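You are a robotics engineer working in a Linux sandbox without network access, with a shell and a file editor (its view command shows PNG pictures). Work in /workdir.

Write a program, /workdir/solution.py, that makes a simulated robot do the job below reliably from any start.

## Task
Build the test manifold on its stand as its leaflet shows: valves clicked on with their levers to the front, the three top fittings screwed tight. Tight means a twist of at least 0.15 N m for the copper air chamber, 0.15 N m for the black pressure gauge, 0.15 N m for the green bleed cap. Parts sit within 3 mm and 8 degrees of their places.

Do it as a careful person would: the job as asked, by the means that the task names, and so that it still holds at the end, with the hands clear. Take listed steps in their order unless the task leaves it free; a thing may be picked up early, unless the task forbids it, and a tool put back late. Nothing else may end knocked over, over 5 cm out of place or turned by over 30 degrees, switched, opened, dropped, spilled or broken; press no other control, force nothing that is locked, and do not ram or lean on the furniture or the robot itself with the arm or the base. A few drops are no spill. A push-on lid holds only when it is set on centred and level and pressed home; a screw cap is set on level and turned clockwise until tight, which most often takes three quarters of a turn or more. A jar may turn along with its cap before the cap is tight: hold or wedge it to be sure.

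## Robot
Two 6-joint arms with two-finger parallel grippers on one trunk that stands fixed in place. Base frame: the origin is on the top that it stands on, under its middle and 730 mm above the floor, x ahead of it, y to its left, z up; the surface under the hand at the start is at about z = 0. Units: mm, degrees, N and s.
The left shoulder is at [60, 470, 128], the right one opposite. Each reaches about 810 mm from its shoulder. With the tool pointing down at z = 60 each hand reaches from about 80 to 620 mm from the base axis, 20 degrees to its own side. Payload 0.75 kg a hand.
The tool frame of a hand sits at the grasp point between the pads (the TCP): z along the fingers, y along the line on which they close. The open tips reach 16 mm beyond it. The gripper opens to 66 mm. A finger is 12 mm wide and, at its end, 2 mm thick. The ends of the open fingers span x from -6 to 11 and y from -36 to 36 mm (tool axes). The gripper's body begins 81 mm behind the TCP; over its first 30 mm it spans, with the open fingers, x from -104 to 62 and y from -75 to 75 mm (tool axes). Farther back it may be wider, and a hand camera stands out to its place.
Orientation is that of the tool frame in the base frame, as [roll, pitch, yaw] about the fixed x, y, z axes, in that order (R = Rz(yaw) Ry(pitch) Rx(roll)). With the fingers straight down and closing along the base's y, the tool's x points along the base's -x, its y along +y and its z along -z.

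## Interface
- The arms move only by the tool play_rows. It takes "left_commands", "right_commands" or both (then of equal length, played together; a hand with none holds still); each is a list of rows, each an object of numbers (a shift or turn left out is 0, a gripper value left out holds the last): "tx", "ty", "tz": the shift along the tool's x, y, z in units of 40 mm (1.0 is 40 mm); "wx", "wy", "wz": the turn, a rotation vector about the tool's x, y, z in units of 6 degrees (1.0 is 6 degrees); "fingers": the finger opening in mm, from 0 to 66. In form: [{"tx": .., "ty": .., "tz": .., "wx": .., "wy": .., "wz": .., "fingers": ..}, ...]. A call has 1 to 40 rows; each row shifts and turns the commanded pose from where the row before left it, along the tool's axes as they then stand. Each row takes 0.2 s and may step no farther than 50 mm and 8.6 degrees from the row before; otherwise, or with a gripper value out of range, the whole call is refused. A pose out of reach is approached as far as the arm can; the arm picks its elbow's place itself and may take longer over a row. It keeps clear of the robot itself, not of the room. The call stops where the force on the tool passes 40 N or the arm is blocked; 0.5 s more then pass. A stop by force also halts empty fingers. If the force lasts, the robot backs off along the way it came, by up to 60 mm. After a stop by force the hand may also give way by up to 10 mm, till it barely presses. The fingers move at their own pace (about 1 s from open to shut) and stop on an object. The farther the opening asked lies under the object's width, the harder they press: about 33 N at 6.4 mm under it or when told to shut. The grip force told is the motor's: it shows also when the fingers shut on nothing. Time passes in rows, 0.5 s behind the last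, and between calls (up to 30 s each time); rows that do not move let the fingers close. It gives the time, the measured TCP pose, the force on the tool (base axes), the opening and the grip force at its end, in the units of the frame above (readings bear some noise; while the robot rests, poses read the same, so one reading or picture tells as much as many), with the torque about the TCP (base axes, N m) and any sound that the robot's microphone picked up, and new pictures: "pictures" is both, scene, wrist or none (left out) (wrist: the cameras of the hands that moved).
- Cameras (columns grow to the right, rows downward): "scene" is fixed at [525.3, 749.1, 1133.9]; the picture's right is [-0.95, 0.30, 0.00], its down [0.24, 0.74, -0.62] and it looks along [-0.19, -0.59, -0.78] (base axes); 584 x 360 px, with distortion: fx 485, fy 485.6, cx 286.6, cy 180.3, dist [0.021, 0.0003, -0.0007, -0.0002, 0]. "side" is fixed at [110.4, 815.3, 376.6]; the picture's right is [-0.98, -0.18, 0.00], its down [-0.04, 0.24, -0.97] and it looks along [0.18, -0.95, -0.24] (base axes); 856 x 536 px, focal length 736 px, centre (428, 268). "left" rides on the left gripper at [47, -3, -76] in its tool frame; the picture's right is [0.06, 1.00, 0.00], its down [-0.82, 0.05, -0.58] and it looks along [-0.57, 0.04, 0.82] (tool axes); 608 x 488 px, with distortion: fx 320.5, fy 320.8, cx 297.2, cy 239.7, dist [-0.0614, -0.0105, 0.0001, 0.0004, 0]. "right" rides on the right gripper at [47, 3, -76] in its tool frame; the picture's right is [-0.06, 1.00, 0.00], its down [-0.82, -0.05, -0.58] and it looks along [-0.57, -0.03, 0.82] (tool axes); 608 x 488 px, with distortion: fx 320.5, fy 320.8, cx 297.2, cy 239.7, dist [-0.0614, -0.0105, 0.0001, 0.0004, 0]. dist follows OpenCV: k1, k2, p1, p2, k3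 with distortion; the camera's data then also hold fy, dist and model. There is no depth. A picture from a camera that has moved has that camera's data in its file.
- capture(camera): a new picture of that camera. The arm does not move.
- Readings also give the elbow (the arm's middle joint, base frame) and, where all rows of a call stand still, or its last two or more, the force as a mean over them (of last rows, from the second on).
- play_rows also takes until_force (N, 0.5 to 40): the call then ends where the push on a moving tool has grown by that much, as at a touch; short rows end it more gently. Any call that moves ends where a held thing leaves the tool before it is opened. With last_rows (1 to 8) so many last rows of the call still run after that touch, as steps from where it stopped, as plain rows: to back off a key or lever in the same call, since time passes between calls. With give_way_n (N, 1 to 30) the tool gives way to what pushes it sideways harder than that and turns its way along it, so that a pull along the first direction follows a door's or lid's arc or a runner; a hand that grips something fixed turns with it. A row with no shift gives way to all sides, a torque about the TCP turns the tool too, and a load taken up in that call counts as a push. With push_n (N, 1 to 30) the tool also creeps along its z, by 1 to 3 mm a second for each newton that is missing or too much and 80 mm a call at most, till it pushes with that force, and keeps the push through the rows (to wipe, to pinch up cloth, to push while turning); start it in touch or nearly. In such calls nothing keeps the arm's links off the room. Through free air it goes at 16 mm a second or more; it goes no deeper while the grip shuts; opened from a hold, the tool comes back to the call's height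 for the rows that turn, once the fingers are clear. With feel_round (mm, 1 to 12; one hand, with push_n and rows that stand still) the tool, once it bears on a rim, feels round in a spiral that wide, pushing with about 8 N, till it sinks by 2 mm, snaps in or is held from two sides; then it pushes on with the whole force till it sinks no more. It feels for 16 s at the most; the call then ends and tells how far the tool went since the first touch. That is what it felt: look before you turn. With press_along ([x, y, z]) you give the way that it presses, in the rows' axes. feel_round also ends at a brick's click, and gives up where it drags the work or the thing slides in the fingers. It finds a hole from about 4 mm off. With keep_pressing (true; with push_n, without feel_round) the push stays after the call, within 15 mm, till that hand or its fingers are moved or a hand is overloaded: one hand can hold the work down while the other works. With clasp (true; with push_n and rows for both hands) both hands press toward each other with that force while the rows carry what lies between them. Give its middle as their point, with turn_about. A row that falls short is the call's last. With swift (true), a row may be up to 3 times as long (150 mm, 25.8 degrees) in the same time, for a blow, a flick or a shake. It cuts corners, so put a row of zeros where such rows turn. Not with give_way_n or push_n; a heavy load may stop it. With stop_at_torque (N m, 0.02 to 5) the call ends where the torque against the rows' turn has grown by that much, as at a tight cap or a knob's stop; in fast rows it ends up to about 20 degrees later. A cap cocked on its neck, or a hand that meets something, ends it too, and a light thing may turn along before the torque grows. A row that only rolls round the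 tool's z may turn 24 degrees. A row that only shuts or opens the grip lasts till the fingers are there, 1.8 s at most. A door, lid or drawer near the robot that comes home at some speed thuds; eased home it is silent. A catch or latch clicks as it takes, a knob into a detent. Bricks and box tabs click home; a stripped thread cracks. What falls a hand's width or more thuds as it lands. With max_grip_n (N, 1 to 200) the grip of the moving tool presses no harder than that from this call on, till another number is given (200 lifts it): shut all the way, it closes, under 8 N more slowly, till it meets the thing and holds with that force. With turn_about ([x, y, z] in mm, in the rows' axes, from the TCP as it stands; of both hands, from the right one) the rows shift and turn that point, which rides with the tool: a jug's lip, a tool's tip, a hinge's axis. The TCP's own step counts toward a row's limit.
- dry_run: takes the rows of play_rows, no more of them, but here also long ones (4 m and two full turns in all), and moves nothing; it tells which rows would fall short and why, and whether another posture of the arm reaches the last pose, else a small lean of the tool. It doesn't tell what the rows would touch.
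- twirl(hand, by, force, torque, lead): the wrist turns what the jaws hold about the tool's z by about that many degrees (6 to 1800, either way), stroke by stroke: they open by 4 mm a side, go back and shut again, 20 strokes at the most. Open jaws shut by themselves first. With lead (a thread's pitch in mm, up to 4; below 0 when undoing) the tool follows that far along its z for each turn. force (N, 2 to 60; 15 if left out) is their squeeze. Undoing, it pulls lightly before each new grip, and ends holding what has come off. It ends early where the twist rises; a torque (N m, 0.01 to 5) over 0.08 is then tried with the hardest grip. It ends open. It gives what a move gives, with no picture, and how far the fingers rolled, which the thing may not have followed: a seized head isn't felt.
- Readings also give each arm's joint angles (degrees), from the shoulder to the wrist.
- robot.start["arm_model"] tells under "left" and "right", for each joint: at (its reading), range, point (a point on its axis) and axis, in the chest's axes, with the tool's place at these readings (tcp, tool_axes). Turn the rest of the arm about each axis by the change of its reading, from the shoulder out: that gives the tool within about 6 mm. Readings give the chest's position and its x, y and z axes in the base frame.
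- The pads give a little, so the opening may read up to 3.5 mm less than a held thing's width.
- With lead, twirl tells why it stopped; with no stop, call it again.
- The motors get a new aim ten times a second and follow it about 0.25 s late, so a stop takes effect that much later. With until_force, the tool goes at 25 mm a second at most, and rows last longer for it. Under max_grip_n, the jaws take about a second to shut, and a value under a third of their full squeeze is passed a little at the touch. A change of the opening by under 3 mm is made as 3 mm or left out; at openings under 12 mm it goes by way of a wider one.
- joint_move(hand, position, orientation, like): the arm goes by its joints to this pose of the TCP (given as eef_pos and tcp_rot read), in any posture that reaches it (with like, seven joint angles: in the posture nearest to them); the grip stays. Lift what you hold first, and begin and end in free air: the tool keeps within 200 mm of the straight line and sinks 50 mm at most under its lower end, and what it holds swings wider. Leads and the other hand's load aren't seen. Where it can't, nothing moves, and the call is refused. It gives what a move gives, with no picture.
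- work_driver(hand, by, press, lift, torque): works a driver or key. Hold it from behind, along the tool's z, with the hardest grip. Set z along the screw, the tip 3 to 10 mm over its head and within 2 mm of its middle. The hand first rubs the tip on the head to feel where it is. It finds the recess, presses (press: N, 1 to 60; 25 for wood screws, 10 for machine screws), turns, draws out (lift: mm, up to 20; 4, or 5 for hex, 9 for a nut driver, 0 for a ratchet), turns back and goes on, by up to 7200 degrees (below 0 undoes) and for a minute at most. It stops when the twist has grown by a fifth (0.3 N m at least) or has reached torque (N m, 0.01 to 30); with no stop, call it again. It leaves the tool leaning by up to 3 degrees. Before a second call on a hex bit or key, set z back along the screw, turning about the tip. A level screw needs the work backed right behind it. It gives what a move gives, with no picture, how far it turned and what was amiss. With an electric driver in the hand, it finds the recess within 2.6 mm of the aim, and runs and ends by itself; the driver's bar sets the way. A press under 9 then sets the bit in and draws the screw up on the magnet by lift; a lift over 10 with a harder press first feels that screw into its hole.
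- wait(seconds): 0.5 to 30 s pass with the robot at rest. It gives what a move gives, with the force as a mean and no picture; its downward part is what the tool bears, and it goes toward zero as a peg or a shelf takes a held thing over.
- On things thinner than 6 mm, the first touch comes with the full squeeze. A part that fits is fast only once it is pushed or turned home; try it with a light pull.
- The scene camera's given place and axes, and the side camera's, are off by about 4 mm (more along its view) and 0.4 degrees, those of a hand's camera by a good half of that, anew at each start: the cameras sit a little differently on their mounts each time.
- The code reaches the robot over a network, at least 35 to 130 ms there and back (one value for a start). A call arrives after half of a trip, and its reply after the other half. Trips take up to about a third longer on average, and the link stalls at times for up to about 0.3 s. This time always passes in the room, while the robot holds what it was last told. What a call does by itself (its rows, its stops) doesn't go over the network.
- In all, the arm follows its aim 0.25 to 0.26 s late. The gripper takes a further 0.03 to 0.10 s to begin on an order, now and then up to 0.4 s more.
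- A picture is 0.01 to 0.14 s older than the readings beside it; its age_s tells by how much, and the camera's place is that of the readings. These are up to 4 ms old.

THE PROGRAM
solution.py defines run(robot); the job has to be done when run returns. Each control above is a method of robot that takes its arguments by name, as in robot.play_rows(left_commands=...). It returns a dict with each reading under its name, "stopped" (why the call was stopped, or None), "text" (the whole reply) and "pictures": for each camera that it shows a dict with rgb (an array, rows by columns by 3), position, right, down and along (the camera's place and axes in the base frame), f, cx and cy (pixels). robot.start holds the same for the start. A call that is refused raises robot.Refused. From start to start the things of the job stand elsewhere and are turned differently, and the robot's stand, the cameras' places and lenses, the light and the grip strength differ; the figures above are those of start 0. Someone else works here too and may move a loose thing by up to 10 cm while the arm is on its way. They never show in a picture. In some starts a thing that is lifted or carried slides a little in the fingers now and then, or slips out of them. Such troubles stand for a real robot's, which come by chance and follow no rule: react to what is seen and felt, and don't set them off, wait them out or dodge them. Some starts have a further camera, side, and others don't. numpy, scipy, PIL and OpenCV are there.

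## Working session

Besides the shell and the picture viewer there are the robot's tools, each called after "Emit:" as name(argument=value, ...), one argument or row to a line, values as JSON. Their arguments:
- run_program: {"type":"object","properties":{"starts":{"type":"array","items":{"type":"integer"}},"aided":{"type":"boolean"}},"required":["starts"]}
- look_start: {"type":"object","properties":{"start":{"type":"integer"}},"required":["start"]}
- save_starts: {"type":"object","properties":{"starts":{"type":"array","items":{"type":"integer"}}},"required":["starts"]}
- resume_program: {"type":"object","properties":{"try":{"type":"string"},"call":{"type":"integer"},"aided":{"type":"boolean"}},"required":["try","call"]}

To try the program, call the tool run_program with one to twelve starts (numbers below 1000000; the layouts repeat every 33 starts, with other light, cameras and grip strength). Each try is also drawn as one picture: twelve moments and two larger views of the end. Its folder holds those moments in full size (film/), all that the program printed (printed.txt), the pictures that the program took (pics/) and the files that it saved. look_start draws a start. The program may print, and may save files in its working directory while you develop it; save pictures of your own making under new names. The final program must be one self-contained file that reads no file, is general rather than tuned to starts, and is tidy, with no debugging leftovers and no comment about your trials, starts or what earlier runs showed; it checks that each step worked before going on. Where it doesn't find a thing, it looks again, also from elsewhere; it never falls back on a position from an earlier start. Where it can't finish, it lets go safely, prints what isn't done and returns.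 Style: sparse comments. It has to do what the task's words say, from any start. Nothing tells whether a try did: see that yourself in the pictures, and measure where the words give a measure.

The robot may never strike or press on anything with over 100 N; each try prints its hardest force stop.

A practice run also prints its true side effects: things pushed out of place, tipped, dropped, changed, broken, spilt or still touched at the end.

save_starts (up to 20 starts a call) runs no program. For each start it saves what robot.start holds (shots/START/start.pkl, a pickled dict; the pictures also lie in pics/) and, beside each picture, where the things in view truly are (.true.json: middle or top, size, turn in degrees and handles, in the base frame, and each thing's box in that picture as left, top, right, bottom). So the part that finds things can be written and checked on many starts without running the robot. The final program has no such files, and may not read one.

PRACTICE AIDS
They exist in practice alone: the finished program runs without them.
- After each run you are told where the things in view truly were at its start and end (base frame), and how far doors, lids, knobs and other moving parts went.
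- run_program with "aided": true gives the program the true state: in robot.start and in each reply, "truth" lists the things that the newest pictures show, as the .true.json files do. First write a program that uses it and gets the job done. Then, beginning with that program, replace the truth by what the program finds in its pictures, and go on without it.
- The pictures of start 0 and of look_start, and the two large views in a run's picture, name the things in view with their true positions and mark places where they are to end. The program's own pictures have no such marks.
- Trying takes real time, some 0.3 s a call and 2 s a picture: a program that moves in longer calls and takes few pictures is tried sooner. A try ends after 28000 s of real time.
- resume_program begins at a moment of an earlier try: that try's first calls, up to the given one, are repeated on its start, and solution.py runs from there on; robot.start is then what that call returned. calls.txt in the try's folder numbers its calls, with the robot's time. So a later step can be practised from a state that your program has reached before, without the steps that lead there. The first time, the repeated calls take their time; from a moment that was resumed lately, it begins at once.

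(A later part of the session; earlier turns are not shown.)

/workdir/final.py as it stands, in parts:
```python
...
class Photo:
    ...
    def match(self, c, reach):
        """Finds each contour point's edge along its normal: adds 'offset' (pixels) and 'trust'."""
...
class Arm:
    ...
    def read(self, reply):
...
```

Emit:
run_program(
  starts=[100,101,102,103,104,105,106,107,108,109,110,111],
  aided=false,
)

```text
start 100: the program ran to its end; ended at 1781 s after 871 calls; force stops 0; side effects: none; picture: runs/035_start100/film.png
truly, at the start (base frame, mm): copper pipe middle [485.0, 135.0, 62.0], turned -90.0 degrees; copper pipe middle [429.0, 135.0, 62.0], turned -90.0 degrees; copper pipe middle [373.0, 135.0, 62.0], turned -90.0 degrees; foam pipe sleeve middle [498.0, 218.0, 27.0], turned 128.0 degrees; foam pipe sleeve middle [199.0, 82.0, 27.0], turned 0.0 degrees; brass header middle [215.0, -199.0, 38.0], turned -78.0 degrees; red shut-off valve middle [428.0, 52.0, 26.0], turned 116.0 degrees; yellow shut-off valve middle [268.0, 53.0, 47.0], turned -90.0 degrees; blue shut-off valve middle [535.0, 30.0, 18.0], turned -45.0 degrees; copper air chamber middle [505.0, -382.0, 25.0], turned 156.0 degrees; black pressure gauge middle [362.0, -492.0, 19.0], turned 14.0 degrees; green bleed cap middle [363.0, -371.0, 26.0], turned 59.0 degrees; pipe peg board middle [370.0, 95.0, 15.0], turned -90.0 degrees; blue touch-up pot middle [355.0, 325.0, 24.0], turned -90.0 degrees; red key box middle [260.0, 325.0, 15.0], turned -87.0 degrees; owners label middle [470.0, 335.0, 75.0], turned -90.0 degrees
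truly, at the end (base frame, mm): copper pipe middle [360.0, -220.0, 130.0], turned 34.0 degrees; copper pipe middle [360.0, -140.0, 130.0], turned 46.0 degrees; copper pipe middle [360.0, -60.0, 130.0], turned -102.0 degrees; foam pipe sleeve middle [361.0, -220.0, 127.0], turned 129.0 degrees; foam pipe sleeve middle [360.0, -60.0, 127.0], turned -56.0 degrees; brass header middle [360.0, -140.0, 192.0], turned -90.0 degrees; red shut-off valve middle [354.0, -60.0, 65.0], turned -91.0 degrees; yellow shut-off valve middle [354.0, -140.0, 65.0], turned -90.0 degrees; blue shut-off valve middle [354.0, -220.0, 65.0], turned -90.0 degrees; copper air chamber middle [360.0, -60.0, 251.0], turned 6.0 degrees; black pressure gauge middle [360.0, -140.0, 231.0], turned 4.0 degrees; green bleed cap middle [360.0, -220.0, 226.0], turned 90.0 degrees; red key box middle [260.0, 325.0, 15.0], turned -87.0 degrees; yellow knob box middle [260.0, 415.0, 18.0], turned -87.0 degrees; blue touch-up pot middle [355.0, 325.0, 24.0], turned -90.0 degrees; green touch-up pot middle [355.0, 415.0, 24.0], turned -90.0 degrees

start 101: the program ran to its end; ended at 1708 s after 825 calls; force stops 0; side effects: none; picture: runs/035_start101/film.png
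truly, at the start (base frame, mm): copper pipe middle [360.0, 228.0, 62.0], turned -90.0 degrees; copper pipe middle [304.0, 228.0, 62.0], turned -90.0 degrees; copper pipe middle [248.0, 229.0, 62.0], turned -90.0 degrees; foam pipe sleeve middle [181.0, 288.0, 27.0], turned -119.0 degrees; foam pipe sleeve middle [221.0, -46.0, 27.0], turned -141.0 degrees; brass header middle [349.0, -214.0, 44.0], turned 178.0 degrees; red shut-off valve middle [237.0, 123.0, 26.0], turned -67.0 degrees; yellow shut-off valve middle [128.0, 105.0, 22.0], turned -99.0 degrees; blue shut-off valve middle [408.0, 145.0, 20.0], turned -44.0 degrees; copper air chamber middle [445.0, -98.0, 14.0], turned 30.0 degrees; black pressure gauge middle [282.0, -455.0, 19.0], turned -151.0 degrees; green bleed cap middle [198.0, -448.0, 14.0], turned 63.0 degrees; owners label middle [420.0, 385.0, 75.0], turned -90.0 degrees; label feeder middle [446.0, 385.0, 38.0], turned -90.0 degrees; blue touch-up pot middle [305.0, 375.0, 24.0], turned -90.0 degrees; green touch-up pot middle [305.0, 465.0, 24.0], turned -90.0 degrees
truly, at the end (base frame, mm): copper pipe middle [310.0, -170.0, 130.0], turned 33.0 degrees; copper pipe middle [310.0, -90.0, 130.0], turned -81.0 degrees; copper pipe middle [310.0, -10.0, 130.0], turned -80.0 degrees; foam pipe sleeve middle [309.0, -170.0, 127.0], turned -51.0 degrees; foam pipe sleeve middle [310.0, -10.0, 127.0], turned -140.0 degrees; brass header middle [310.0, -90.0, 192.0], turned -90.0 degrees; red shut-off valve middle [304.0, -10.0, 65.0], turned -90.0 degrees; yellow shut-off valve middle [304.0, -90.0, 65.0], turned -91.0 degrees; blue shut-off valve middle [303.0, -170.0, 65.0], turned -91.0 degrees; copper air chamber middle [309.0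, -10.0, 251.0], turned 167.0 degrees; black pressure gauge middle [309.0, -90.0, 231.0], turned -121.0 degrees; green bleed cap middle [310.0, -170.0, 226.0], turned 171.0 degrees; red key box middle [210.0, 375.0, 15.0], turned -87.0 degrees; blue touch-up pot middle [305.0, 375.0, 24.0], turned -90.0 degrees; owners label middle [420.0, 385.0, 75.0], turned -90.0 degrees; yellow knob box middle [210.0, 465.0, 18.0], turned -87.0 degrees

start 102: the program ran to its end; ended at 1696 s after 815 calls; force stops 0; side effects: none; picture: runs/035_start102/film.png
truly, at the start (base frame, mm): copper pipe middle [490.0, 120.0, 62.0], turned -84.0 degrees; copper pipe middle [434.0, 115.0, 62.0], turned -84.0 degrees; copper pipe middle [379.0, 109.0, 62.0], turned -84.0 degrees; foam pipe sleeve middle [155.0, 103.0, 27.0], turned 58.0 degrees; foam pipe sleeve middle [488.0, -67.0, 27.0], turned 172.0 degrees; brass header middle [267.0, -568.0, 32.0], turned -54.0 degrees; red shut-off valve middle [348.0, 29.0, 26.0], turned 144.0 degrees; yellow shut-off valve middle [216.0, -18.0, 18.0], turned -148.0 degrees; blue shut-off valve middle [482.0, 37.0, 47.0], turned -84.0 degrees; copper air chamber middle [523.0, -126.0, 14.0], turned -127.0 degrees; black pressure gauge middle [241.0, -145.0, 19.0], turned 68.0 degrees; green bleed cap middle [496.0, -432.0, 26.0], turned 142.0 degrees; pipe peg board middle [380.0, 69.0, 15.0], turned -84.0 degrees; blue touch-up pot middle [355.0, 275.0, 24.0], turned -90.0 degrees; owners label middle [470.0, 285.0, 75.0], turned -90.0 degrees; red key box middle [260.0, 275.0, 15.0], turned -87.0 degrees
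truly, at the end (base frame, mm): copper pipe middle [360.0, -270.0, 130.0], turned 35.0 degrees; copper pipe middle [360.0, -190.0, 130.0], turned 32.0 degrees; copper pipe middle [360.0, -110.0, 130.0], turned -102.0 degrees; foam pipe sleeve middle [360.0, -270.0, 127.0], turned 15.0 degrees; foam pipe sleeve middle [360.0, -110.0, 127.0], turned -169.0 degrees; brass header middle [360.0, -190.0, 192.0], turned -90.0 degrees; red shut-off valve middle [354.0, -110.0, 65.0], turned -91.0 degrees; yellow shut-off valve middle [354.0, -190.0, 65.0], turned -92.0 degrees; blue shut-off valve middle [353.0, -270.0, 65.0], turned -89.0 degrees; copper air chamber middle [360.0, -110.0, 251.0], turned -11.0 degrees; black pressure gauge middle [360.0, -190.0, 231.0], turned 72.0 degrees; green bleed cap middle [360.0, -270.0, 226.0], turned -165.0 degrees; yellow knob box middle [260.0, 365.0, 18.0], turned -87.0 degrees; red key box middle [260.0, 275.0, 15.0], turned -87.0 degrees; green touch-up pot middle [355.0, 365.0, 24.0], turned -90.0 degrees; blue touch-up pot middle [355.0, 275.0, 24.0], turned -90.0 degrees

start 103: the program ran to its end; ended at 1912 s after 896 calls; force stops 0; side effects: none; picture: runs/035_start103/film.png
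truly, at the start (base frame, mm): copper pipe middle [487.0, 110.0, 62.0], turned -86.0 degrees; copper pipe middle [431.0, 105.0, 62.0], turned -86.0 degrees; copper pipe middle [376.0, 101.0, 62.0], turned -86.0 degrees; foam pipe sleeve middle [176.0, -192.0, 27.0], turned -20.0 degrees; foam pipe sleeve middle [450.0, -142.0, 16.0], turned -94.0 degrees; brass header middle [408.0, -454.0, 44.0], turned -178.0 degrees; red shut-off valve middle [402.0, 21.0, 47.0], turned -86.0 degrees; yellow shut-off valve middle [207.0, 29.0, 19.0], turned 137.0 degrees; blue shut-off valve middle [477.0, 27.0, 47.0], turned -86.0 degrees; copper air chamber middle [265.0, -261.0, 14.0], turned -19.0 degrees; black pressure gauge middle [242.0, -198.0, 19.0], turned -123.0 degrees; green bleed cap middle [439.0, -210.0, 14.0], turned 101.0 degrees; pipe peg board middle [376.0, 61.0, 15.0], turned -86.0 degrees; blue touch-up pot middle [355.0, 275.0, 24.0], turned -90.0 degrees; owners label middle [470.0, 285.0, 75.0], turned -90.0 degrees; red key box middle [260.0, 275.0, 15.0], turned -87.0 degrees
truly, at the end (base frame, mm): copper pipe middle [359.0, -270.0, 130.0], turned 12.0 degrees; copper pipe middle [360.0, -190.0, 130.0], turned -101.0 degrees; copper pipe middle [360.0, -110.0, 130.0], turned -104.0 degrees; foam pipe sleeve middle [359.0, -270.0, 127.0], turned -39.0 degrees; foam pipe sleeve middle [360.0, -110.0, 127.0], turned -126.0 degrees; brass header middle [359.0, -190.0, 192.0], turned -90.0 degrees; red shut-off valve middle [354.0, -110.0, 65.0], turned -92.0 degrees; yellow shut-off valve middle [353.0, -190.0, 65.0], turned -90.0 degrees; blue shut-off valve middle [353.0, -270.0, 65.0], turned -90.0 degrees; copper air chamber middle [359.0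, -110.0, 251.0], turned 53.0 degrees; black pressure gauge middle [358.0, -190.0, 231.0], turned 107.0 degrees; green bleed cap middle [358.0, -270.0, 226.0], turned 119.0 degrees; yellow knob box middle [260.0, 365.0, 18.0], turned -87.0 degrees; red key box middle [260.0, 275.0, 15.0], turned -87.0 degrees; green touch-up pot middle [355.0, 365.0, 24.0], turned -90.0 degrees; blue touch-up pot middle [355.0, 275.0, 24.0], turned -90.0 degrees

start 104: the program ran to its end; ended at 1586 s after 746 calls; force stops 0; side effects: none; picture: runs/035_start104/film.png
truly, at the start (base frame, mm): copper pipe middle [458.0, 95.0, 62.0], turned -89.0 degrees; copper pipe middle [402.0, 94.0, 62.0], turned -89.0 degrees; copper pipe middle [346.0, 93.0, 62.0], turned -89.0 degrees; foam pipe sleeve middle [100.0, -5.0, 27.0], turned 68.0 degrees; foam pipe sleeve middle [302.0, -34.0, 25.0], turned -3.0 degrees; brass header middle [158.0, -183.0, 32.0], turned 90.0 degrees; red shut-off valve middle [368.0, 11.0, 47.0], turned -89.0 degrees; yellow shut-off valve middle [269.0, 22.0, 26.0], turned 165.0 degrees; blue shut-off valve middle [424.0, 38.0, 26.0], turned 122.0 degrees; copper air chamber middle [369.0, -540.0, 13.0], turned 37.0 degrees; black pressure gauge middle [488.0, -510.0, 19.0], turned 40.0 degrees; green bleed cap middle [347.0, -558.0, 14.0], turned -170.0 degrees; pipe peg board middle [344.0, 53.0, 15.0], turned -89.0 degrees; fittings peg board middle [315.0, -421.0, 11.0], turned -82.0 degrees; blue touch-up pot middle [305.0, 275.0, 24.0], turned -90.0 degrees; owners label middle [420.0, 285.0, 75.0], turned -90.0 degrees
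truly, at the end (base frame, mm): copper pipe middle [310.0, -270.0, 130.0], turned 35.0 degrees; copper pipe middle [310.0, -190.0, 130.0], turned -102.0 degrees; copper pipe middle [310.0, -110.0, 130.0], turned -80.0 degrees; foam pipe sleeve middle [309.0, -269.0, 127.0], turned 0.0 degrees; foam pipe sleeve middle [311.0, -110.0, 127.0], turned -119.0 degrees; brass header middle [310.0, -190.0, 192.0], turned -90.0 degrees; red shut-off valve middle [304.0, -110.0, 65.0], turned -91.0 degrees; yellow shut-off valve middle [304.0, -190.0, 65.0], turned -89.0 degrees; blue shut-off valve middle [303.0, -270.0, 65.0], turned -89.0 degrees; copper air chamber middle [310.0, -110.0, 251.0], turned 28.0 degrees; black pressure gauge middle [310.0, -190.0, 231.0], turned 115.0 degrees; green bleed cap middle [309.0, -270.0, 226.0], turned -179.0 degrees; yellow knob box middle [210.0, 365.0, 18.0], turned -87.0 degrees; red key box middle [210.0, 275.0, 15.0], turned -87.0 degrees; blue touch-up pot middle [305.0, 275.0, 24.0], turned -90.0 degrees; fittings peg board middle [315.0, -421.0, 11.0], turned -82.0 degrees

start 105: the program ran to its end; ended at 1535 s after 736 calls; force stops 0; side effects: none; picture: runs/035_start105/film.png
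truly, at the start (base frame, mm): copper pipe middle [512.0, 183.0, 62.0], turned -97.0 degrees; copper pipe middle [457.0, 189.0, 62.0], turned -97.0 degrees; copper pipe middle [401.0, 196.0, 62.0], turned -97.0 degrees; foam pipe sleeve middle [455.0, -15.0, 27.0], turned -26.0 degrees; foam pipe sleeve middle [180.0, 85.0, 27.0], turned -178.0 degrees; brass header middle [384.0, -212.0, 38.0], turned -143.0 degrees; red shut-off valve middle [411.0, 112.0, 47.0], turned -97.0 degrees; yellow shut-off valve middle [337.0, 105.0, 26.0], turned -38.0 degrees; blue shut-off valve middle [486.0, 103.0, 47.0], turned -97.0 degrees; copper air chamber middle [383.0, -396.0, 25.0], turned 73.0 degrees; black pressure gauge middle [247.0, -42.0, 19.0], turned -162.0 degrees; green bleed cap middle [510.0, -330.0, 26.0], turned -172.0 degrees; pipe peg board middle [393.0, 157.0, 15.0], turned -97.0 degrees; fittings peg board middle [378.0, -339.0, 11.0], turned -88.0 degrees; blue touch-up pot middle [355.0, 375.0, 24.0], turned -90.0 degrees; owners label middle [470.0, 385.0, 75.0], turned -90.0 degrees
truly, at the end (base frame, mm): copper pipe middle [359.0, -169.0, 130.0], turned 55.0 degrees; copper pipe middle [360.0, -90.0, 130.0], turned -124.0 degrees; copper pipe middle [360.0, -10.0, 130.0], turned -123.0 degrees; foam pipe sleeve middle [360.0, -10.0, 127.0], turned -68.0 degrees; foam pipe sleeve middle [358.0, -169.0, 127.0], turned 140.0 degrees; brass header middle [359.0, -89.0, 192.0], turned -90.0 degrees; red shut-off valve middle [354.0, -10.0, 65.0], turned -89.0 degrees; yellow shut-off valve middle [354.0, -90.0, 65.0], turned -90.0 degrees; blue shut-off valve middle [353.0, -170.0, 65.0], turned -91.0 degrees; copper air chamber middle [359.0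, -9.0, 251.0], turned -139.0 degrees; black pressure gauge middle [358.0, -89.0, 231.0], turned -131.0 degrees; green bleed cap middle [358.0, -169.0, 226.0], turned 16.0 degrees; red key box middle [260.0, 375.0, 15.0], turned -87.0 degrees; blue touch-up pot middle [355.0, 375.0, 24.0], turned -90.0 degrees; yellow knob box middle [260.0, 465.0, 18.0], turned -87.0 degrees; green touch-up pot middle [355.0, 465.0, 24.0], turned -90.0 degrees

start 106: the program ran to its end; ended at 1552 s after 768 calls; force stops 0; side effects: none; picture: runs/035_start106/film.png
truly, at the start (base frame, mm): copper pipe middle [497.0, 213.0, 62.0], turned -79.0 degrees; copper pipe middle [442.0, 202.0, 62.0], turned -79.0 degrees; copper pipe middle [387.0, 191.0, 62.0], turned -79.0 degrees; foam pipe sleeve middle [221.0, -83.0, 27.0], turned -138.0 degrees; foam pipe sleeve middle [487.0, -39.0, 27.0], turned 78.0 degrees; brass header middle [318.0, -235.0, 44.0], turned -157.0 degrees; red shut-off valve middle [423.0, 114.0, 47.0], turned -79.0 degrees; yellow shut-off valve middle [145.0, 104.0, 14.0], turned 176.0 degrees; blue shut-off valve middle [496.0, 129.0, 47.0], turned -79.0 degrees; copper air chamber middle [454.0, -441.0, 19.0], turned -16.0 degrees; black pressure gauge middle [536.0, -400.0, 19.0], turned -109.0 degrees; green bleed cap middle [526.0, -299.0, 14.0], turned -47.0 degrees; fittings peg board middle [368.0, -340.0, 11.0], turned -89.0 degrees; pipe peg board middle [391.0, 151.0, 15.0], turned -79.0 degrees; leaflet middle [664.0, -90.0, 133.0], turned -90.0 degrees; blue touch-up pot middle [355.0, 375.0, 24.0], turned -90.0 degrees
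truly, at the end (base frame, mm): copper pipe middle [359.0, -170.0, 130.0], turned 101.0 degrees; copper pipe middle [360.0, -90.0, 130.0], turned -100.0 degrees; copper pipe middle [360.0, -10.0, 130.0], turned -103.0 degrees; foam pipe sleeve middle [359.0, -170.0, 127.0], turned -171.0 degrees; foam pipe sleeve middle [360.0, -10.0, 127.0], turned 61.0 degrees; brass header middle [359.0, -90.0, 192.0], turned -90.0 degrees; red shut-off valve middle [354.0, -10.0, 65.0], turned -90.0 degrees; yellow shut-off valve middle [354.0, -90.0, 65.0], turned -91.0 degrees; blue shut-off valve middle [353.0, -170.0, 65.0], turned -91.0 degrees; copper air chamber middle [360.0, -10.0, 251.0], turned -153.0 degrees; black pressure gauge middle [359.0, -90.0, 231.0], turned 79.0 degrees; green bleed cap middle [359.0, -170.0, 226.0], turned 29.0 degrees; red key box middle [260.0, 375.0, 15.0], turned -87.0 degrees; blue touch-up pot middle [355.0, 375.0, 24.0], turned -90.0 degrees; yellow knob box middle [260.0, 465.0, 18.0], turned -87.0 degrees; green touch-up pot middle [355.0, 465.0, 24.0], turned -90.0 degrees

start 107: the program ran to its end; ended at 1688 s after 828 calls; force stops 0; side effects: none; picture: runs/035_start107/film.png
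truly, at the start (base frame, mm): copper pipe middle [485.0, 108.0, 62.0], turned -103.0 degrees; copper pipe middle [431.0, 121.0, 62.0], turned -103.0 degrees; copper pipe middle [376.0, 133.0, 62.0], turned -103.0 degrees; foam pipe sleeve middle [316.0, -40.0, 16.0], turned -168.0 degrees; foam pipe sleeve middle [195.0, -41.0, 27.0], turned -116.0 degrees; brass header middle [201.0, -197.0, 32.0], turned -176.0 degrees; red shut-off valve middle [378.0, 49.0, 47.0], turned -103.0 degrees; yellow shut-off valve middle [256.0, 77.0, 47.0], turned -103.0 degrees; blue shut-off valve middle [473.0, 52.0, 26.0], turned -175.0 degrees; copper air chamber middle [368.0, -368.0, 14.0], turned -85.0 degrees; black pressure gauge middle [476.0, -412.0, 31.0], turned -56.0 degrees; green bleed cap middle [171.0, -255.0, 14.0], turned -168.0 degrees; pipe peg board middle [364.0, 95.0, 15.0], turned -103.0 degrees; leaflet middle [657.0, -154.0, 133.0], turned -90.0 degrees; fittings peg board middle [359.0, -460.0, 11.0], turned -84.0 degrees; red key box middle [260.0, 275.0, 15.0], turned -87.0 degrees
truly, at the end (base frame, mm): copper pipe middle [359.0, -270.0, 130.0], turned 10.0 degrees; copper pipe middle [360.0, -190.0, 130.0], turned 32.0 degrees; copper pipe middle [360.0, -110.0, 130.0], turned -127.0 degrees; foam pipe sleeve middle [360.0, -110.0, 127.0], turned 76.0 degrees; foam pipe sleeve middle [358.0, -270.0, 127.0], turned -164.0 degrees; brass header middle [359.0, -190.0, 192.0], turned -91.0 degrees; red shut-off valve middle [354.0, -110.0, 65.0], turned -92.0 degrees; yellow shut-off valve middle [354.0, -190.0, 65.0], turned -91.0 degrees; blue shut-off valve middle [353.0, -270.0, 65.0], turned -91.0 degrees; copper air chamber middle [359.0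, -109.0, 251.0], turned -7.0 degrees; black pressure gauge middle [359.0, -189.0, 231.0], turned -154.0 degrees; green bleed cap middle [358.0, -269.0, 226.0], turned -164.0 degrees; yellow knob box middle [260.0, 365.0, 18.0], turned -87.0 degrees; red key box middle [260.0, 275.0, 15.0], turned -87.0 degrees; green touch-up pot middle [355.0, 365.0, 24.0], turned -90.0 degrees; blue touch-up pot middle [355.0, 275.0, 24.0], turned -90.0 degrees

start 108: the program ran to its end; ended at 1535 s after 763 calls; force stops 0; side effects: none; picture: runs/035_start108/film.png
truly, at the start (base frame, mm): copper pipe middle [435.0, 185.0, 62.0], turned -90.0 degrees; copper pipe middle [379.0, 185.0, 62.0], turned -90.0 degrees; copper pipe middle [323.0, 185.0, 62.0], turned -90.0 degrees; foam pipe sleeve middle [289.0, 273.0, 27.0], turned -115.0 degrees; foam pipe sleeve middle [404.0, -105.0, 16.0], turned 99.0 degrees; brass header middle [453.0, -177.0, 32.0], turned -96.0 degrees; red shut-off valve middle [328.0, 74.0, 26.0], turned -137.0 degrees; yellow shut-off valve middle [120.0, 119.0, 14.0], turned 55.0 degrees; blue shut-off valve middle [418.0, 103.0, 47.0], turned -90.0 degrees; copper air chamber middle [289.0, -284.0, 26.0], turned -8.0 degrees; black pressure gauge middle [375.0, -354.0, 31.0], turned 70.0 degrees; green bleed cap middle [172.0, -300.0, 26.0], turned -72.0 degrees; pipe peg board middle [320.0, 145.0, 15.0], turned -90.0 degrees; fittings peg board middle [313.0, -342.0, 11.0], turned -92.0 degrees; owners label middle [420.0, 385.0, 75.0], turned -90.0 degrees; blue touch-up pot middle [305.0, 375.0, 24.0], turned -90.0 degrees
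truly, at the end (base frame, mm): copper pipe middle [310.0, -170.0, 130.0], turned 50.0 degrees; copper pipe middle [310.0, -90.0, 130.0], turned -124.0 degrees; copper pipe middle [310.0, -10.0, 130.0], turned -102.0 degrees; foam pipe sleeve middle [310.0, -170.0, 127.0], turned -169.0 degrees; foam pipe sleeve middle [310.0, -10.0, 127.0], turned -36.0 degrees; brass header middle [310.0, -90.0, 192.0], turned -90.0 degrees; red shut-off valve middle [303.0, -10.0, 65.0], turned -90.0 degrees; yellow shut-off valve middle [303.0, -90.0, 65.0], turned -90.0 degrees; blue shut-off valve middle [303.0, -170.0, 65.0], turned -91.0 degrees; copper air chamber middle [310.0, -10.0, 251.0], turned -145.0 degrees; black pressure gauge middle [310.0, -90.0, 231.0], turned 28.0 degrees; green bleed cap middle [309.0, -170.0, 226.0], turned -9.0 degrees; red key box middle [210.0, 375.0, 15.0], turned -87.0 degrees; blue touch-up pot middle [305.0, 375.0, 24.0], turned -90.0 degrees; owners label middle [420.0, 385.0, 75.0], turned -90.0 degrees; yellow knob box middle [210.0, 465.0, 18.0], turned -87.0 degrees

start 109: the program ran to its end; ended at 2373 s after 1054 calls; force stops 0; side effects: none; picture: runs/035_start109/film.png
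truly, at the start (base frame, mm): copper pipe middle [504.0, 169.0, 62.0], turned -93.0 degrees; copper pipe middle [448.0, 172.0, 62.0], turned -93.0 degrees; copper pipe middle [392.0, 174.0, 62.0], turned -93.0 degrees; foam pipe sleeve middle [172.0, 41.0, 27.0], turned 141.0 degrees; foam pipe sleeve middle [257.0, 215.0, 39.0], turned 80.0 degrees; brass header middle [452.0, -74.0, 32.0], turned -75.0 degrees; red shut-off valve middle [331.0, 103.0, 26.0], turned -177.0 degrees; yellow shut-off valve middle [177.0, 128.0, 14.0], turned 85.0 degrees; blue shut-off valve middle [483.0, 88.0, 47.0], turned -93.0 degrees; copper air chamber middle [133.0, -266.0, 18.0], turned 124.0 degrees; black pressure gauge middle [270.0, -50.0, 19.0], turned 45.0 degrees; green bleed cap middle [170.0, -115.0, 14.0], turned 89.0 degrees; pipe peg board middle [387.0, 135.0, 15.0], turned -93.0 degrees; fittings peg board middle [291.0, -347.0, 11.0], turned -105.0 degrees; blue touch-up pot middle [355.0, 375.0, 24.0], turned -90.0 degrees; owners label middle [470.0, 385.0, 75.0], turned -90.0 degrees
truly, at the end (base frame, mm): copper pipe middle [360.0, -170.0, 130.0], turned 79.0 degrees; copper pipe middle [360.0, -90.0, 130.0], turned -169.0 degrees; copper pipe middle [360.0, -10.0, 130.0], turned -125.0 degrees; foam pipe sleeve middle [360.0, -10.0, 127.0], turned 92.0 degrees; foam pipe sleeve middle [360.0, -170.0, 127.0], turned 57.0 degrees; brass header middle [360.0, -90.0, 192.0], turned -90.0 degrees; red shut-off valve middle [354.0, -10.0, 65.0], turned -90.0 degrees; yellow shut-off valve middle [354.0, -90.0, 65.0], turned -90.0 degrees; blue shut-off valve middle [353.0, -170.0, 65.0], turned -90.0 degrees; copper air chamber middle [359.0, -10.0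, 251.0], turned -120.0 degrees; black pressure gauge middle [359.0, -90.0, 231.0], turned 2.0 degrees; green bleed cap middle [359.0, -170.0, 226.0], turned -166.0 degrees; red key box middle [260.0, 375.0, 15.0], turned -87.0 degrees; blue touch-up pot middle [355.0, 375.0, 24.0], turned -90.0 degrees; fittings peg board middle [291.0, -347.0, 11.0], turned -105.0 degrees; yellow knob box middle [260.0, 465.0, 18.0], turned -87.0 degrees

start 110: the program ran to its end; ended at 1643 s after 810 calls; force stops 0; side effects: none; picture: runs/035_start110/film.png
truly, at the start (base frame, mm): copper pipe middle [429.0, 186.0, 62.0], turned -90.0 degrees; copper pipe middle [373.0, 186.0, 62.0], turned -90.0 degrees; copper pipe middle [317.0, 186.0, 62.0], turned -90.0 degrees; foam pipe sleeve middle [319.0, 266.0, 16.0], turned 5.0 degrees; foam pipe sleeve middle [101.0, -84.0, 27.0], turned -178.0 degrees; brass header middle [424.0, -115.0, 32.0], turned 94.0 degrees; red shut-off valve middle [306.0, 91.0, 26.0], turned -37.0 degrees; yellow shut-off valve middle [213.0, 104.0, 47.0], turned -90.0 degrees; blue shut-off valve middle [413.0, 104.0, 47.0], turned -90.0 degrees; copper air chamber middle [318.0, -248.0, 14.0], turned 134.0 degrees; black pressure gauge middle [131.0, -309.0, 19.0], turned 32.0 degrees; green bleed cap middle [387.0, -302.0, 26.0], turned 97.0 degrees; pipe peg board middle [314.0, 146.0, 15.0], turned -90.0 degrees; fittings peg board middle [325.0, -364.0, 11.0], turned -86.0 degrees; owners label middle [420.0, 385.0, 75.0], turned -90.0 degrees; blue touch-up pot middle [305.0, 375.0, 24.0], turned -90.0 degrees
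truly, at the end (base frame, mm): copper pipe middle [310.0, -170.0, 130.0], turned 56.0 degrees; copper pipe middle [310.0, -90.0, 130.0], turned -104.0 degrees; copper pipe middle [310.0, -10.0, 130.0], turned -149.0 degrees; foam pipe sleeve middle [309.0, -169.0, 127.0], turned -121.0 degrees; foam pipe sleeve middle [310.0, -10.0, 127.0], turned 166.0 degrees; brass header middle [310.0, -90.0, 192.0], turned -90.0 degrees; red shut-off valve middle [304.0, -10.0, 65.0], turned -90.0 degrees; yellow shut-off valve middle [304.0, -90.0, 65.0], turned -91.0 degrees; blue shut-off valve middle [303.0, -170.0, 65.0], turned -90.0 degrees; copper air chamber middle [310.0, -10.0, 251.0], turned 165.0 degrees; black pressure gauge middle [310.0, -90.0, 231.0], turned 17.0 degrees; green bleed cap middle [310.0, -170.0, 226.0], turned 124.0 degrees; blue touch-up pot middle [305.0, 375.0, 24.0], turned -90.0 degrees; red key box middle [210.0, 375.0, 15.0], turned -87.0 degrees; owners label middle [420.0, 385.0, 75.0], turned -90.0 degrees; fittings peg board middle [325.0, -364.0, 11.0], turned -86.0 degrees

start 111: the program ran to its end; ended at 1659 s after 807 calls; force stops 0; side effects: none; picture: runs/035_start111/film.png
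truly, at the start (base frame, mm): copper pipe middle [442.0, 232.0, 62.0], turned -90.0 degrees; copper pipe middle [386.0, 233.0, 62.0], turned -90.0 degrees; copper pipe middle [330.0, 233.0, 62.0], turned -90.0 degrees; foam pipe sleeve middle [454.0, 21.0, 27.0], turned 138.0 degrees; foam pipe sleeve middle [181.0, -88.0, 27.0], turned -67.0 degrees; brass header middle [389.0, -231.0, 23.0], turned -128.0 degrees; red shut-off valve middle [350.0, 151.0, 47.0], turned -90.0 degrees; yellow shut-off valve middle [120.0, 99.0, 14.0], turned 113.0 degrees; blue shut-off valve middle [390.0, 154.0, 26.0], turned 139.0 degrees; copper air chamber middle [193.0, -210.0, 14.0], turned 4.0 degrees; black pressure gauge middle [335.0, -381.0, 31.0], turned -15.0 degrees; green bleed cap middle [473.0, -103.0, 14.0], turned -128.0 degrees; pipe peg board middle [327.0, 193.0, 15.0], turned -90.0 degrees; fittings peg board middle [320.0, -326.0, 11.0], turned -90.0 degrees; owners label middle [420.0, 385.0, 75.0], turned -90.0 degrees; blue touch-up pot middle [305.0, 375.0, 24.0], turned -90.0 degrees
truly, at the end (base frame, mm): copper pipe middle [310.0, -170.0, 130.0], turned 55.0 degrees; copper pipe middle [310.0, -90.0, 130.0], turned -125.0 degrees; copper pipe middle [310.0, -10.0, 130.0], turned -55.0 degrees; foam pipe sleeve middle [310.0, -10.0, 127.0], turned 117.0 degrees; foam pipe sleeve middle [310.0, -170.0, 127.0], turned -93.0 degrees; brass header middle [310.0, -90.0, 192.0], turned -90.0 degrees; red shut-off valve middle [304.0, -10.0, 65.0], turned -89.0 degrees; yellow shut-off valve middle [303.0, -90.0, 65.0], turned -91.0 degrees; blue shut-off valve middle [303.0, -170.0, 65.0], turned -91.0 degrees; copper air chamber middle [310.0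, -10.0, 251.0], turned -50.0 degrees; black pressure gauge middle [310.0, -90.0, 231.0], turned 75.0 degrees; green bleed cap middle [310.0, -170.0, 226.0], turned 98.0 degrees; red key box middle [210.0, 375.0, 15.0], turned -87.0 degrees; blue touch-up pot middle [305.0, 375.0, 24.0], turned -90.0 degrees; owners label middle [420.0, 385.0, 75.0], turned -90.0 degrees; yellow knob box middle [210.0, 465.0, 18.0], turned -87.0 degrees
```

```bash
cd /workdir/runs; ls 035_start100; for d in 035_start1*; do echo "$d printed: $(cat $d/printed.txt | wc -c)"; done; head -c 1500 035_start100/calls.txt; echo; tail -c 1200 035_start100/calls.txt; grep -c . 035_start100/calls.txt; ls 035_start100/pics | head; cat 035_start100/pics/$(ls 035_start100/pics | grep json | tail -1)
```

```text
calls.txt
film
film.png
pics
printed.txt
solution.py
035_start100 printed: 0
035_start101 printed: 0
035_start102 printed: 0
035_start103 printed: 0
035_start104 printed: 0
035_start105 printed: 0
035_start106 printed: 0
035_start107 printed: 0
035_start108 printed: 0
035_start109 printed: 0
035_start110 printed: 0
035_start111 printed: 0
1 3.1 s play_rows
2 3.8 s play_rows
3 6.6 s play_rows
4 7.4 s play_rows
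5 10.8 s play_rows
6 11.5 s play_rows
7 15.1 s play_rows
8 15.8 s play_rows
9 18.0 s play_rows
10 18.8 s play_rows
11 21.6 s play_rows
12 22.3 s play_rows
13 25.1 s play_rows
14 25.8 s play_rows
15 27.8 s play_rows
16 28.6 s play_rows
17 31.0 s play_rows
18 31.7 s play_rows
19 33.9 s play_rows
20 34.6 s play_rows
21 37.9 s play_rows
22 38.7 s play_rows
23 42.1 s play_rows
24 42.8 s play_rows
25 44.8 s play_rows
26 45.5 s play_rows
27 49.1 s play_rows
28 49.9 s play_rows
29 52.7 s play_rows
30 53.4 s play_rows
31 55.8 s play_rows
32 56.6 s play_rows
33 59.5 s play_rows
34 60.3 s play_rows
35 63.1 s play_rows
36 63.8 s play_rows
37 95.8 s play_rows
38 99.4 s play_rows
39 100.2 s play_rows
40 102.0 s play_rows
41 104.3 s play_rows
42 106.7 s play_rows
43 109.5 s play_rows
44 111.6 s play_rows
45 114.0 s play_rows
46 116.3 s play_rows
47 117.5 s play_rows
48 118.9 s play_rows
49 121.6 s play_rows
50 122.4 s play_rows
51 127.1 s play_rows
52 127.9 s play_rows
53 133.2 s play_rows
54 134.0 s play_rows
55 135.8 s play_rows
56 136.6 s play_rows
57 138.0 s play_rows
58 139.9 s play_rows
59 142.3 s play_rows
60 144.7 s play_rows
61 147.0 s play_rows
62 149.6 s play_rows
63 150.9 s play_rows
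64 152.3 s play_rows
65 153.5 s play_rows
66 156.2 s play_rows
67 157.0 s play_rows
68 157.9 s play_rows
69 161.2 s play_rows
70 170.0 s play_rows
71 171.0 s play_rows
72 172.2 s play_rows
73 173.7 s play_rows
74 174.5 s play_ro
ows
820 1691.6 s play_rows
821 1693.3 s play_rows
822 1694.6 s play_rows
823 1695.8 s play_rows
824 1697.1 s play_rows
825 1698.3 s play_rows
826 1699.5 s play_rows
827 1700.6 s play_rows
828 1701.8 s play_rows
829 1702.9 s play_rows
830 1704.1 s play_rows
831 1705.2 s play_rows
832 1706.4 s play_rows
833 1707.6 s play_rows
834 1710.3 s play_rows
835 1711.1 s play_rows
836 1713.9 s play_rows
837 1716.9 s play_rows
838 1717.7 s play_rows
839 1720.7 s play_rows
840 1722.9 s play_rows
841 1723.6 s play_rows
842 1728.1 s play_rows
843 1728.8 s play_rows
844 1732.5 s play_rows
845 1733.3 s play_rows
846 1735.1 s play_rows
847 1737.4 s play_rows
848 1739.1 s play_rows
849 1740.3 s play_rows
850 1741.7 s play_rows
851 1742.8 s play_rows
852 1744.2 s play_rows
853 1745.3 s play_rows
854 1746.5 s play_rows
855 1747.7 s play_rows
856 1748.8 s play_rows
857 1750.0 s play_rows
858 1751.1 s play_rows
859 1752.3 s play_rows
860 1753.4 s play_rows
861 1756.2 s play_rows
862 1757.0 s play_rows
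863 1760.4 s play_rows
864 1763.4 s play_rows
865 1764.1 s play_rows
866 1767.2 s play_rows
867 1769.5 s play_rows
868 1770.3 s play_rows
869 1775.0 s play_rows
870 1775.7 s play_rows
871 1781.0 s play_rows
871
000_left.json
000_left.png
000_right.json
000_right.png
000_scene.json
000_scene.png
000_side.json
000_side.png
002_right.json
002_right.png
{"position": [452.3, -295.8, 330.5], "right": [-0.8897, -0.4565, 0.0125], "down": [-0.3823, 0.7595, 0.5264], "along": [-0.2498, 0.4635, -0.8502], "f": 320.5, "cx": 297.2, "cy": 239.7, "fy": 320.8, "dist": [-0.0614, -0.0105, 0.0001, 0.0004, 0], "model": "radial", "age_s": 0.041}
```

View /workdir/runs/035_start109/film.png

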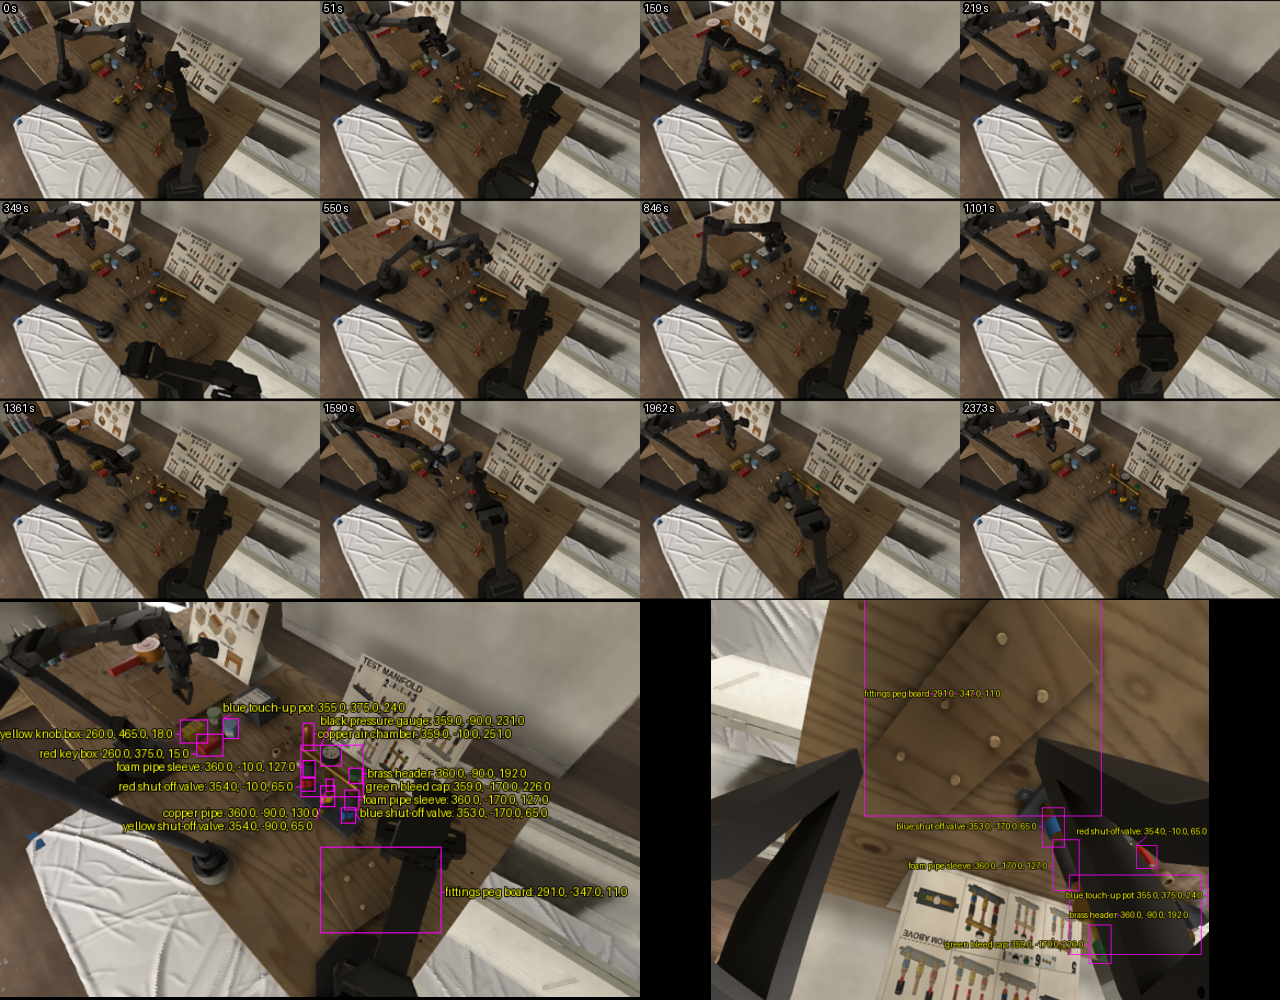

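```bash
cd /workdir/runs; python - <<'E'
import glob,re
import numpy as np
for d in sorted(glob.glob('03[34]_start*')):
    L=open(d+'/log.txt').read().split('\n')
    out=[];cur=[]
    for l in L:
        m=re.match(r'\s+turn (True|False) (\S+) (\S+) (\S+)',l)
        if m:
            if m[1]=='True': cur.append((float(m[3]),float(m[4])))
        elif cur and (l.startswith('checkpoint') or l.startswith('TROUBLE') or 'no thread' in l):
            out.append('%4.0f° %s'%(cur[-1][0],' '.join('%.2f'%t for _,t in cur[-4:])));cur=[]
    print(d[:11],' | '.join(out))
E
grep -h -o "heard[^|]*" 03[34]_start*/log.txt | sed 's/[0-9.]\+/N/g' | sort | uniq -c | sort -rn | head
```

```text
033_start33 1082° -0.04 0.18 0.23 0.24 | 1083° 0.16 0.15 0.20 0.24 | 1103° 0.15 0.16 0.19 0.26
033_start34 1082° 0.04 0.16 0.24 0.19 | 1080° 0.18 0.16 0.25 0.19 | 1073° -0.22 0.06 0.19 0.26
033_start35 1104° 0.13 0.06 0.22 0.32 | 1080° -0.11 0.18 0.20 0.23 | 1079° -0.29 -0.04 0.23 0.27
033_start36 1088° 0.22 0.17 0.20 0.46 | 1082° 0.11 0.18 0.21 0.23 | 1083° 0.15 0.14 0.20 0.27
033_start37 1092° 0.16 0.18 0.16 0.35 | 1084° -0.26 0.03 0.21 0.24 | 1079° 0.09 0.17 0.25 0.28
033_start39 1083° 0.11 0.17 0.25 0.23 | 1079° -0.22 0.09 0.24 0.21 | 1078° 0.00 -0.13 0.26 0.25
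033_start40 1078° -0.33 0.01 0.19 0.25 | 1085° -0.13 0.18 0.20 0.29 | 1086° -0.13 0.15 0.20 0.24
033_start41 1081° 0.03 0.14 0.23 0.24 | 1097° 0.11 0.17 0.19 0.28 | 1094° 0.12 0.18 0.23 0.26
033_start42 1082° -0.15 0.13 0.21 0.26 | 1086° -0.02 0.16 0.24 0.26 | 1082° 0.05 0.19 0.23 0.21
033_start43 1082° 0.10 0.14 0.20 0.25 | 1085° 0.13 0.18 0.23 0.26 | 1084° 0.12 0.13 0.29 0.21
033_start45 
033_start46 
034_start45 1088° 0.18 0.23 0.17 0.28 | 1080° 0.10 0.13 0.21 0.26 | 1097° 0.00 0.14 0.22 0.22
034_start46 
034_start47 1084° -0.05 0.17 0.22 0.25 | 1094° 0.17 0.12 0.26 0.25 | 1120° 0.18 0.07 0.23 0.36
034_start50 1082° -0.02 0.17 0.23 0.24 | 1079° -0.08 0.10 0.17 0.25 | 1095° 0.14 0.10 0.22 0.35
034_start52 1087° 0.08 0.05 0.13 0.41 | 1090° 0.18 0.16 0.21 0.51 | 1096° 0.08 0.17 0.25 0.20
034_start55 1084° 0.11 0.14 0.21 0.27 | 1085° 0.19 0.16 0.20 0.25 | 1136° 0.05 0.17 0.13 0.35
034_start56 1076° 0.13 0.16 0.21 0.26 | 1083° 0.12 0.14 0.23 0.26 | 1102° 0.17 0.16 0.16 0.25
034_start57 1086° 0.16 0.16 0.21 0.24 | 1086° 0.00 0.15 0.21 0.24 | 1076° -0.08 -0.14 0.17 0.25
034_start59 1084° 0.03 0.18 0.19 0.24 | 1085° 0.13 0.19 0.22 0.23 | 1084° -0.04 -0.15 0.31 0.26
034_start60 1078° -0.32 0.01 0.20 0.26 | 1088° -0.01 0.15 0.21 0.22 | 1101° 0.11 0.15 0.24 0.27
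034_start61 1082° 0.15 0.18 0.19 0.24 | 1080° 0.03 0.17 0.22 0.21 | 1103° 0.20 0.09 0.25 0.27
034_start64 1085° 0.16 0.16 0.24 0.25 | 1083° 0.11 0.12 0.19 0.24 | 1090° 0.01 0.16 0.24 0.21
     72 heard: snap
      5 heard: thud 
      1 heard: thud, thud 
```

```bash
cd /workdir; cat dev/mos.py; ls runs/034_start46/pics | head -60 | grep png | tr '\n' ' '; python - <<'E'
import cv2,glob,numpy as np
fs=sorted(glob.glob('/workdir/runs/034_start46/pics/*_left.png'),key=lambda f:int(f.split('/')[-1].split('_')[0]))[1:9]
ims=[cv2.resize(cv2.imread(f),None,fx=.66,fy=.66,interpolation=cv2.INTER_AREA) for f in fs]
cv2.imwrite('/workdir/v/m.png',np.vstack([np.hstack(ims[:4]),np.hstack(ims[4:])]))
E
```

```text
from common import *
import sys
d=sorted(glob.glob('/workdir/runs/'+sys.argv[1]+('' if 'start' in sys.argv[1] else '*')))[-1];k=float(os.environ.get('K',0.66));H=int(os.environ.get('H',488))
ims=[]
for n in sys.argv[2:]:
    f=glob.glob(d+'/p%03d_*'%int(n))[0];im=cv2.resize(cv2.imread(f)[:H,:,::-1],None,fx=k,fy=k,interpolation=cv2.INTER_AREA);cv2.putText(im,os.path.basename(f)[1:-4],(3,14),0,0.5,(255,255,255));ims.append(im)
save('m',mosaic(ims,min(len(ims),int(os.environ.get('N',3)))))
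000_left.png 000_right.png 000_scene.png 000_side.png 002_right.png 005_right.png 007_right.png 010_right.png 013_right.png 015_right.png 018_right.png 020_right.png 023_right.png 025_right.png 028_left.png 030_left.png 033_left.png 036_left.png 038_left.png 041_left.png 043_left.png 046_left.png 050_left.png 054_right.png 057_right.png 060_right.png 062_right.png 065_right.png 068_right.png 070_right.png 
```

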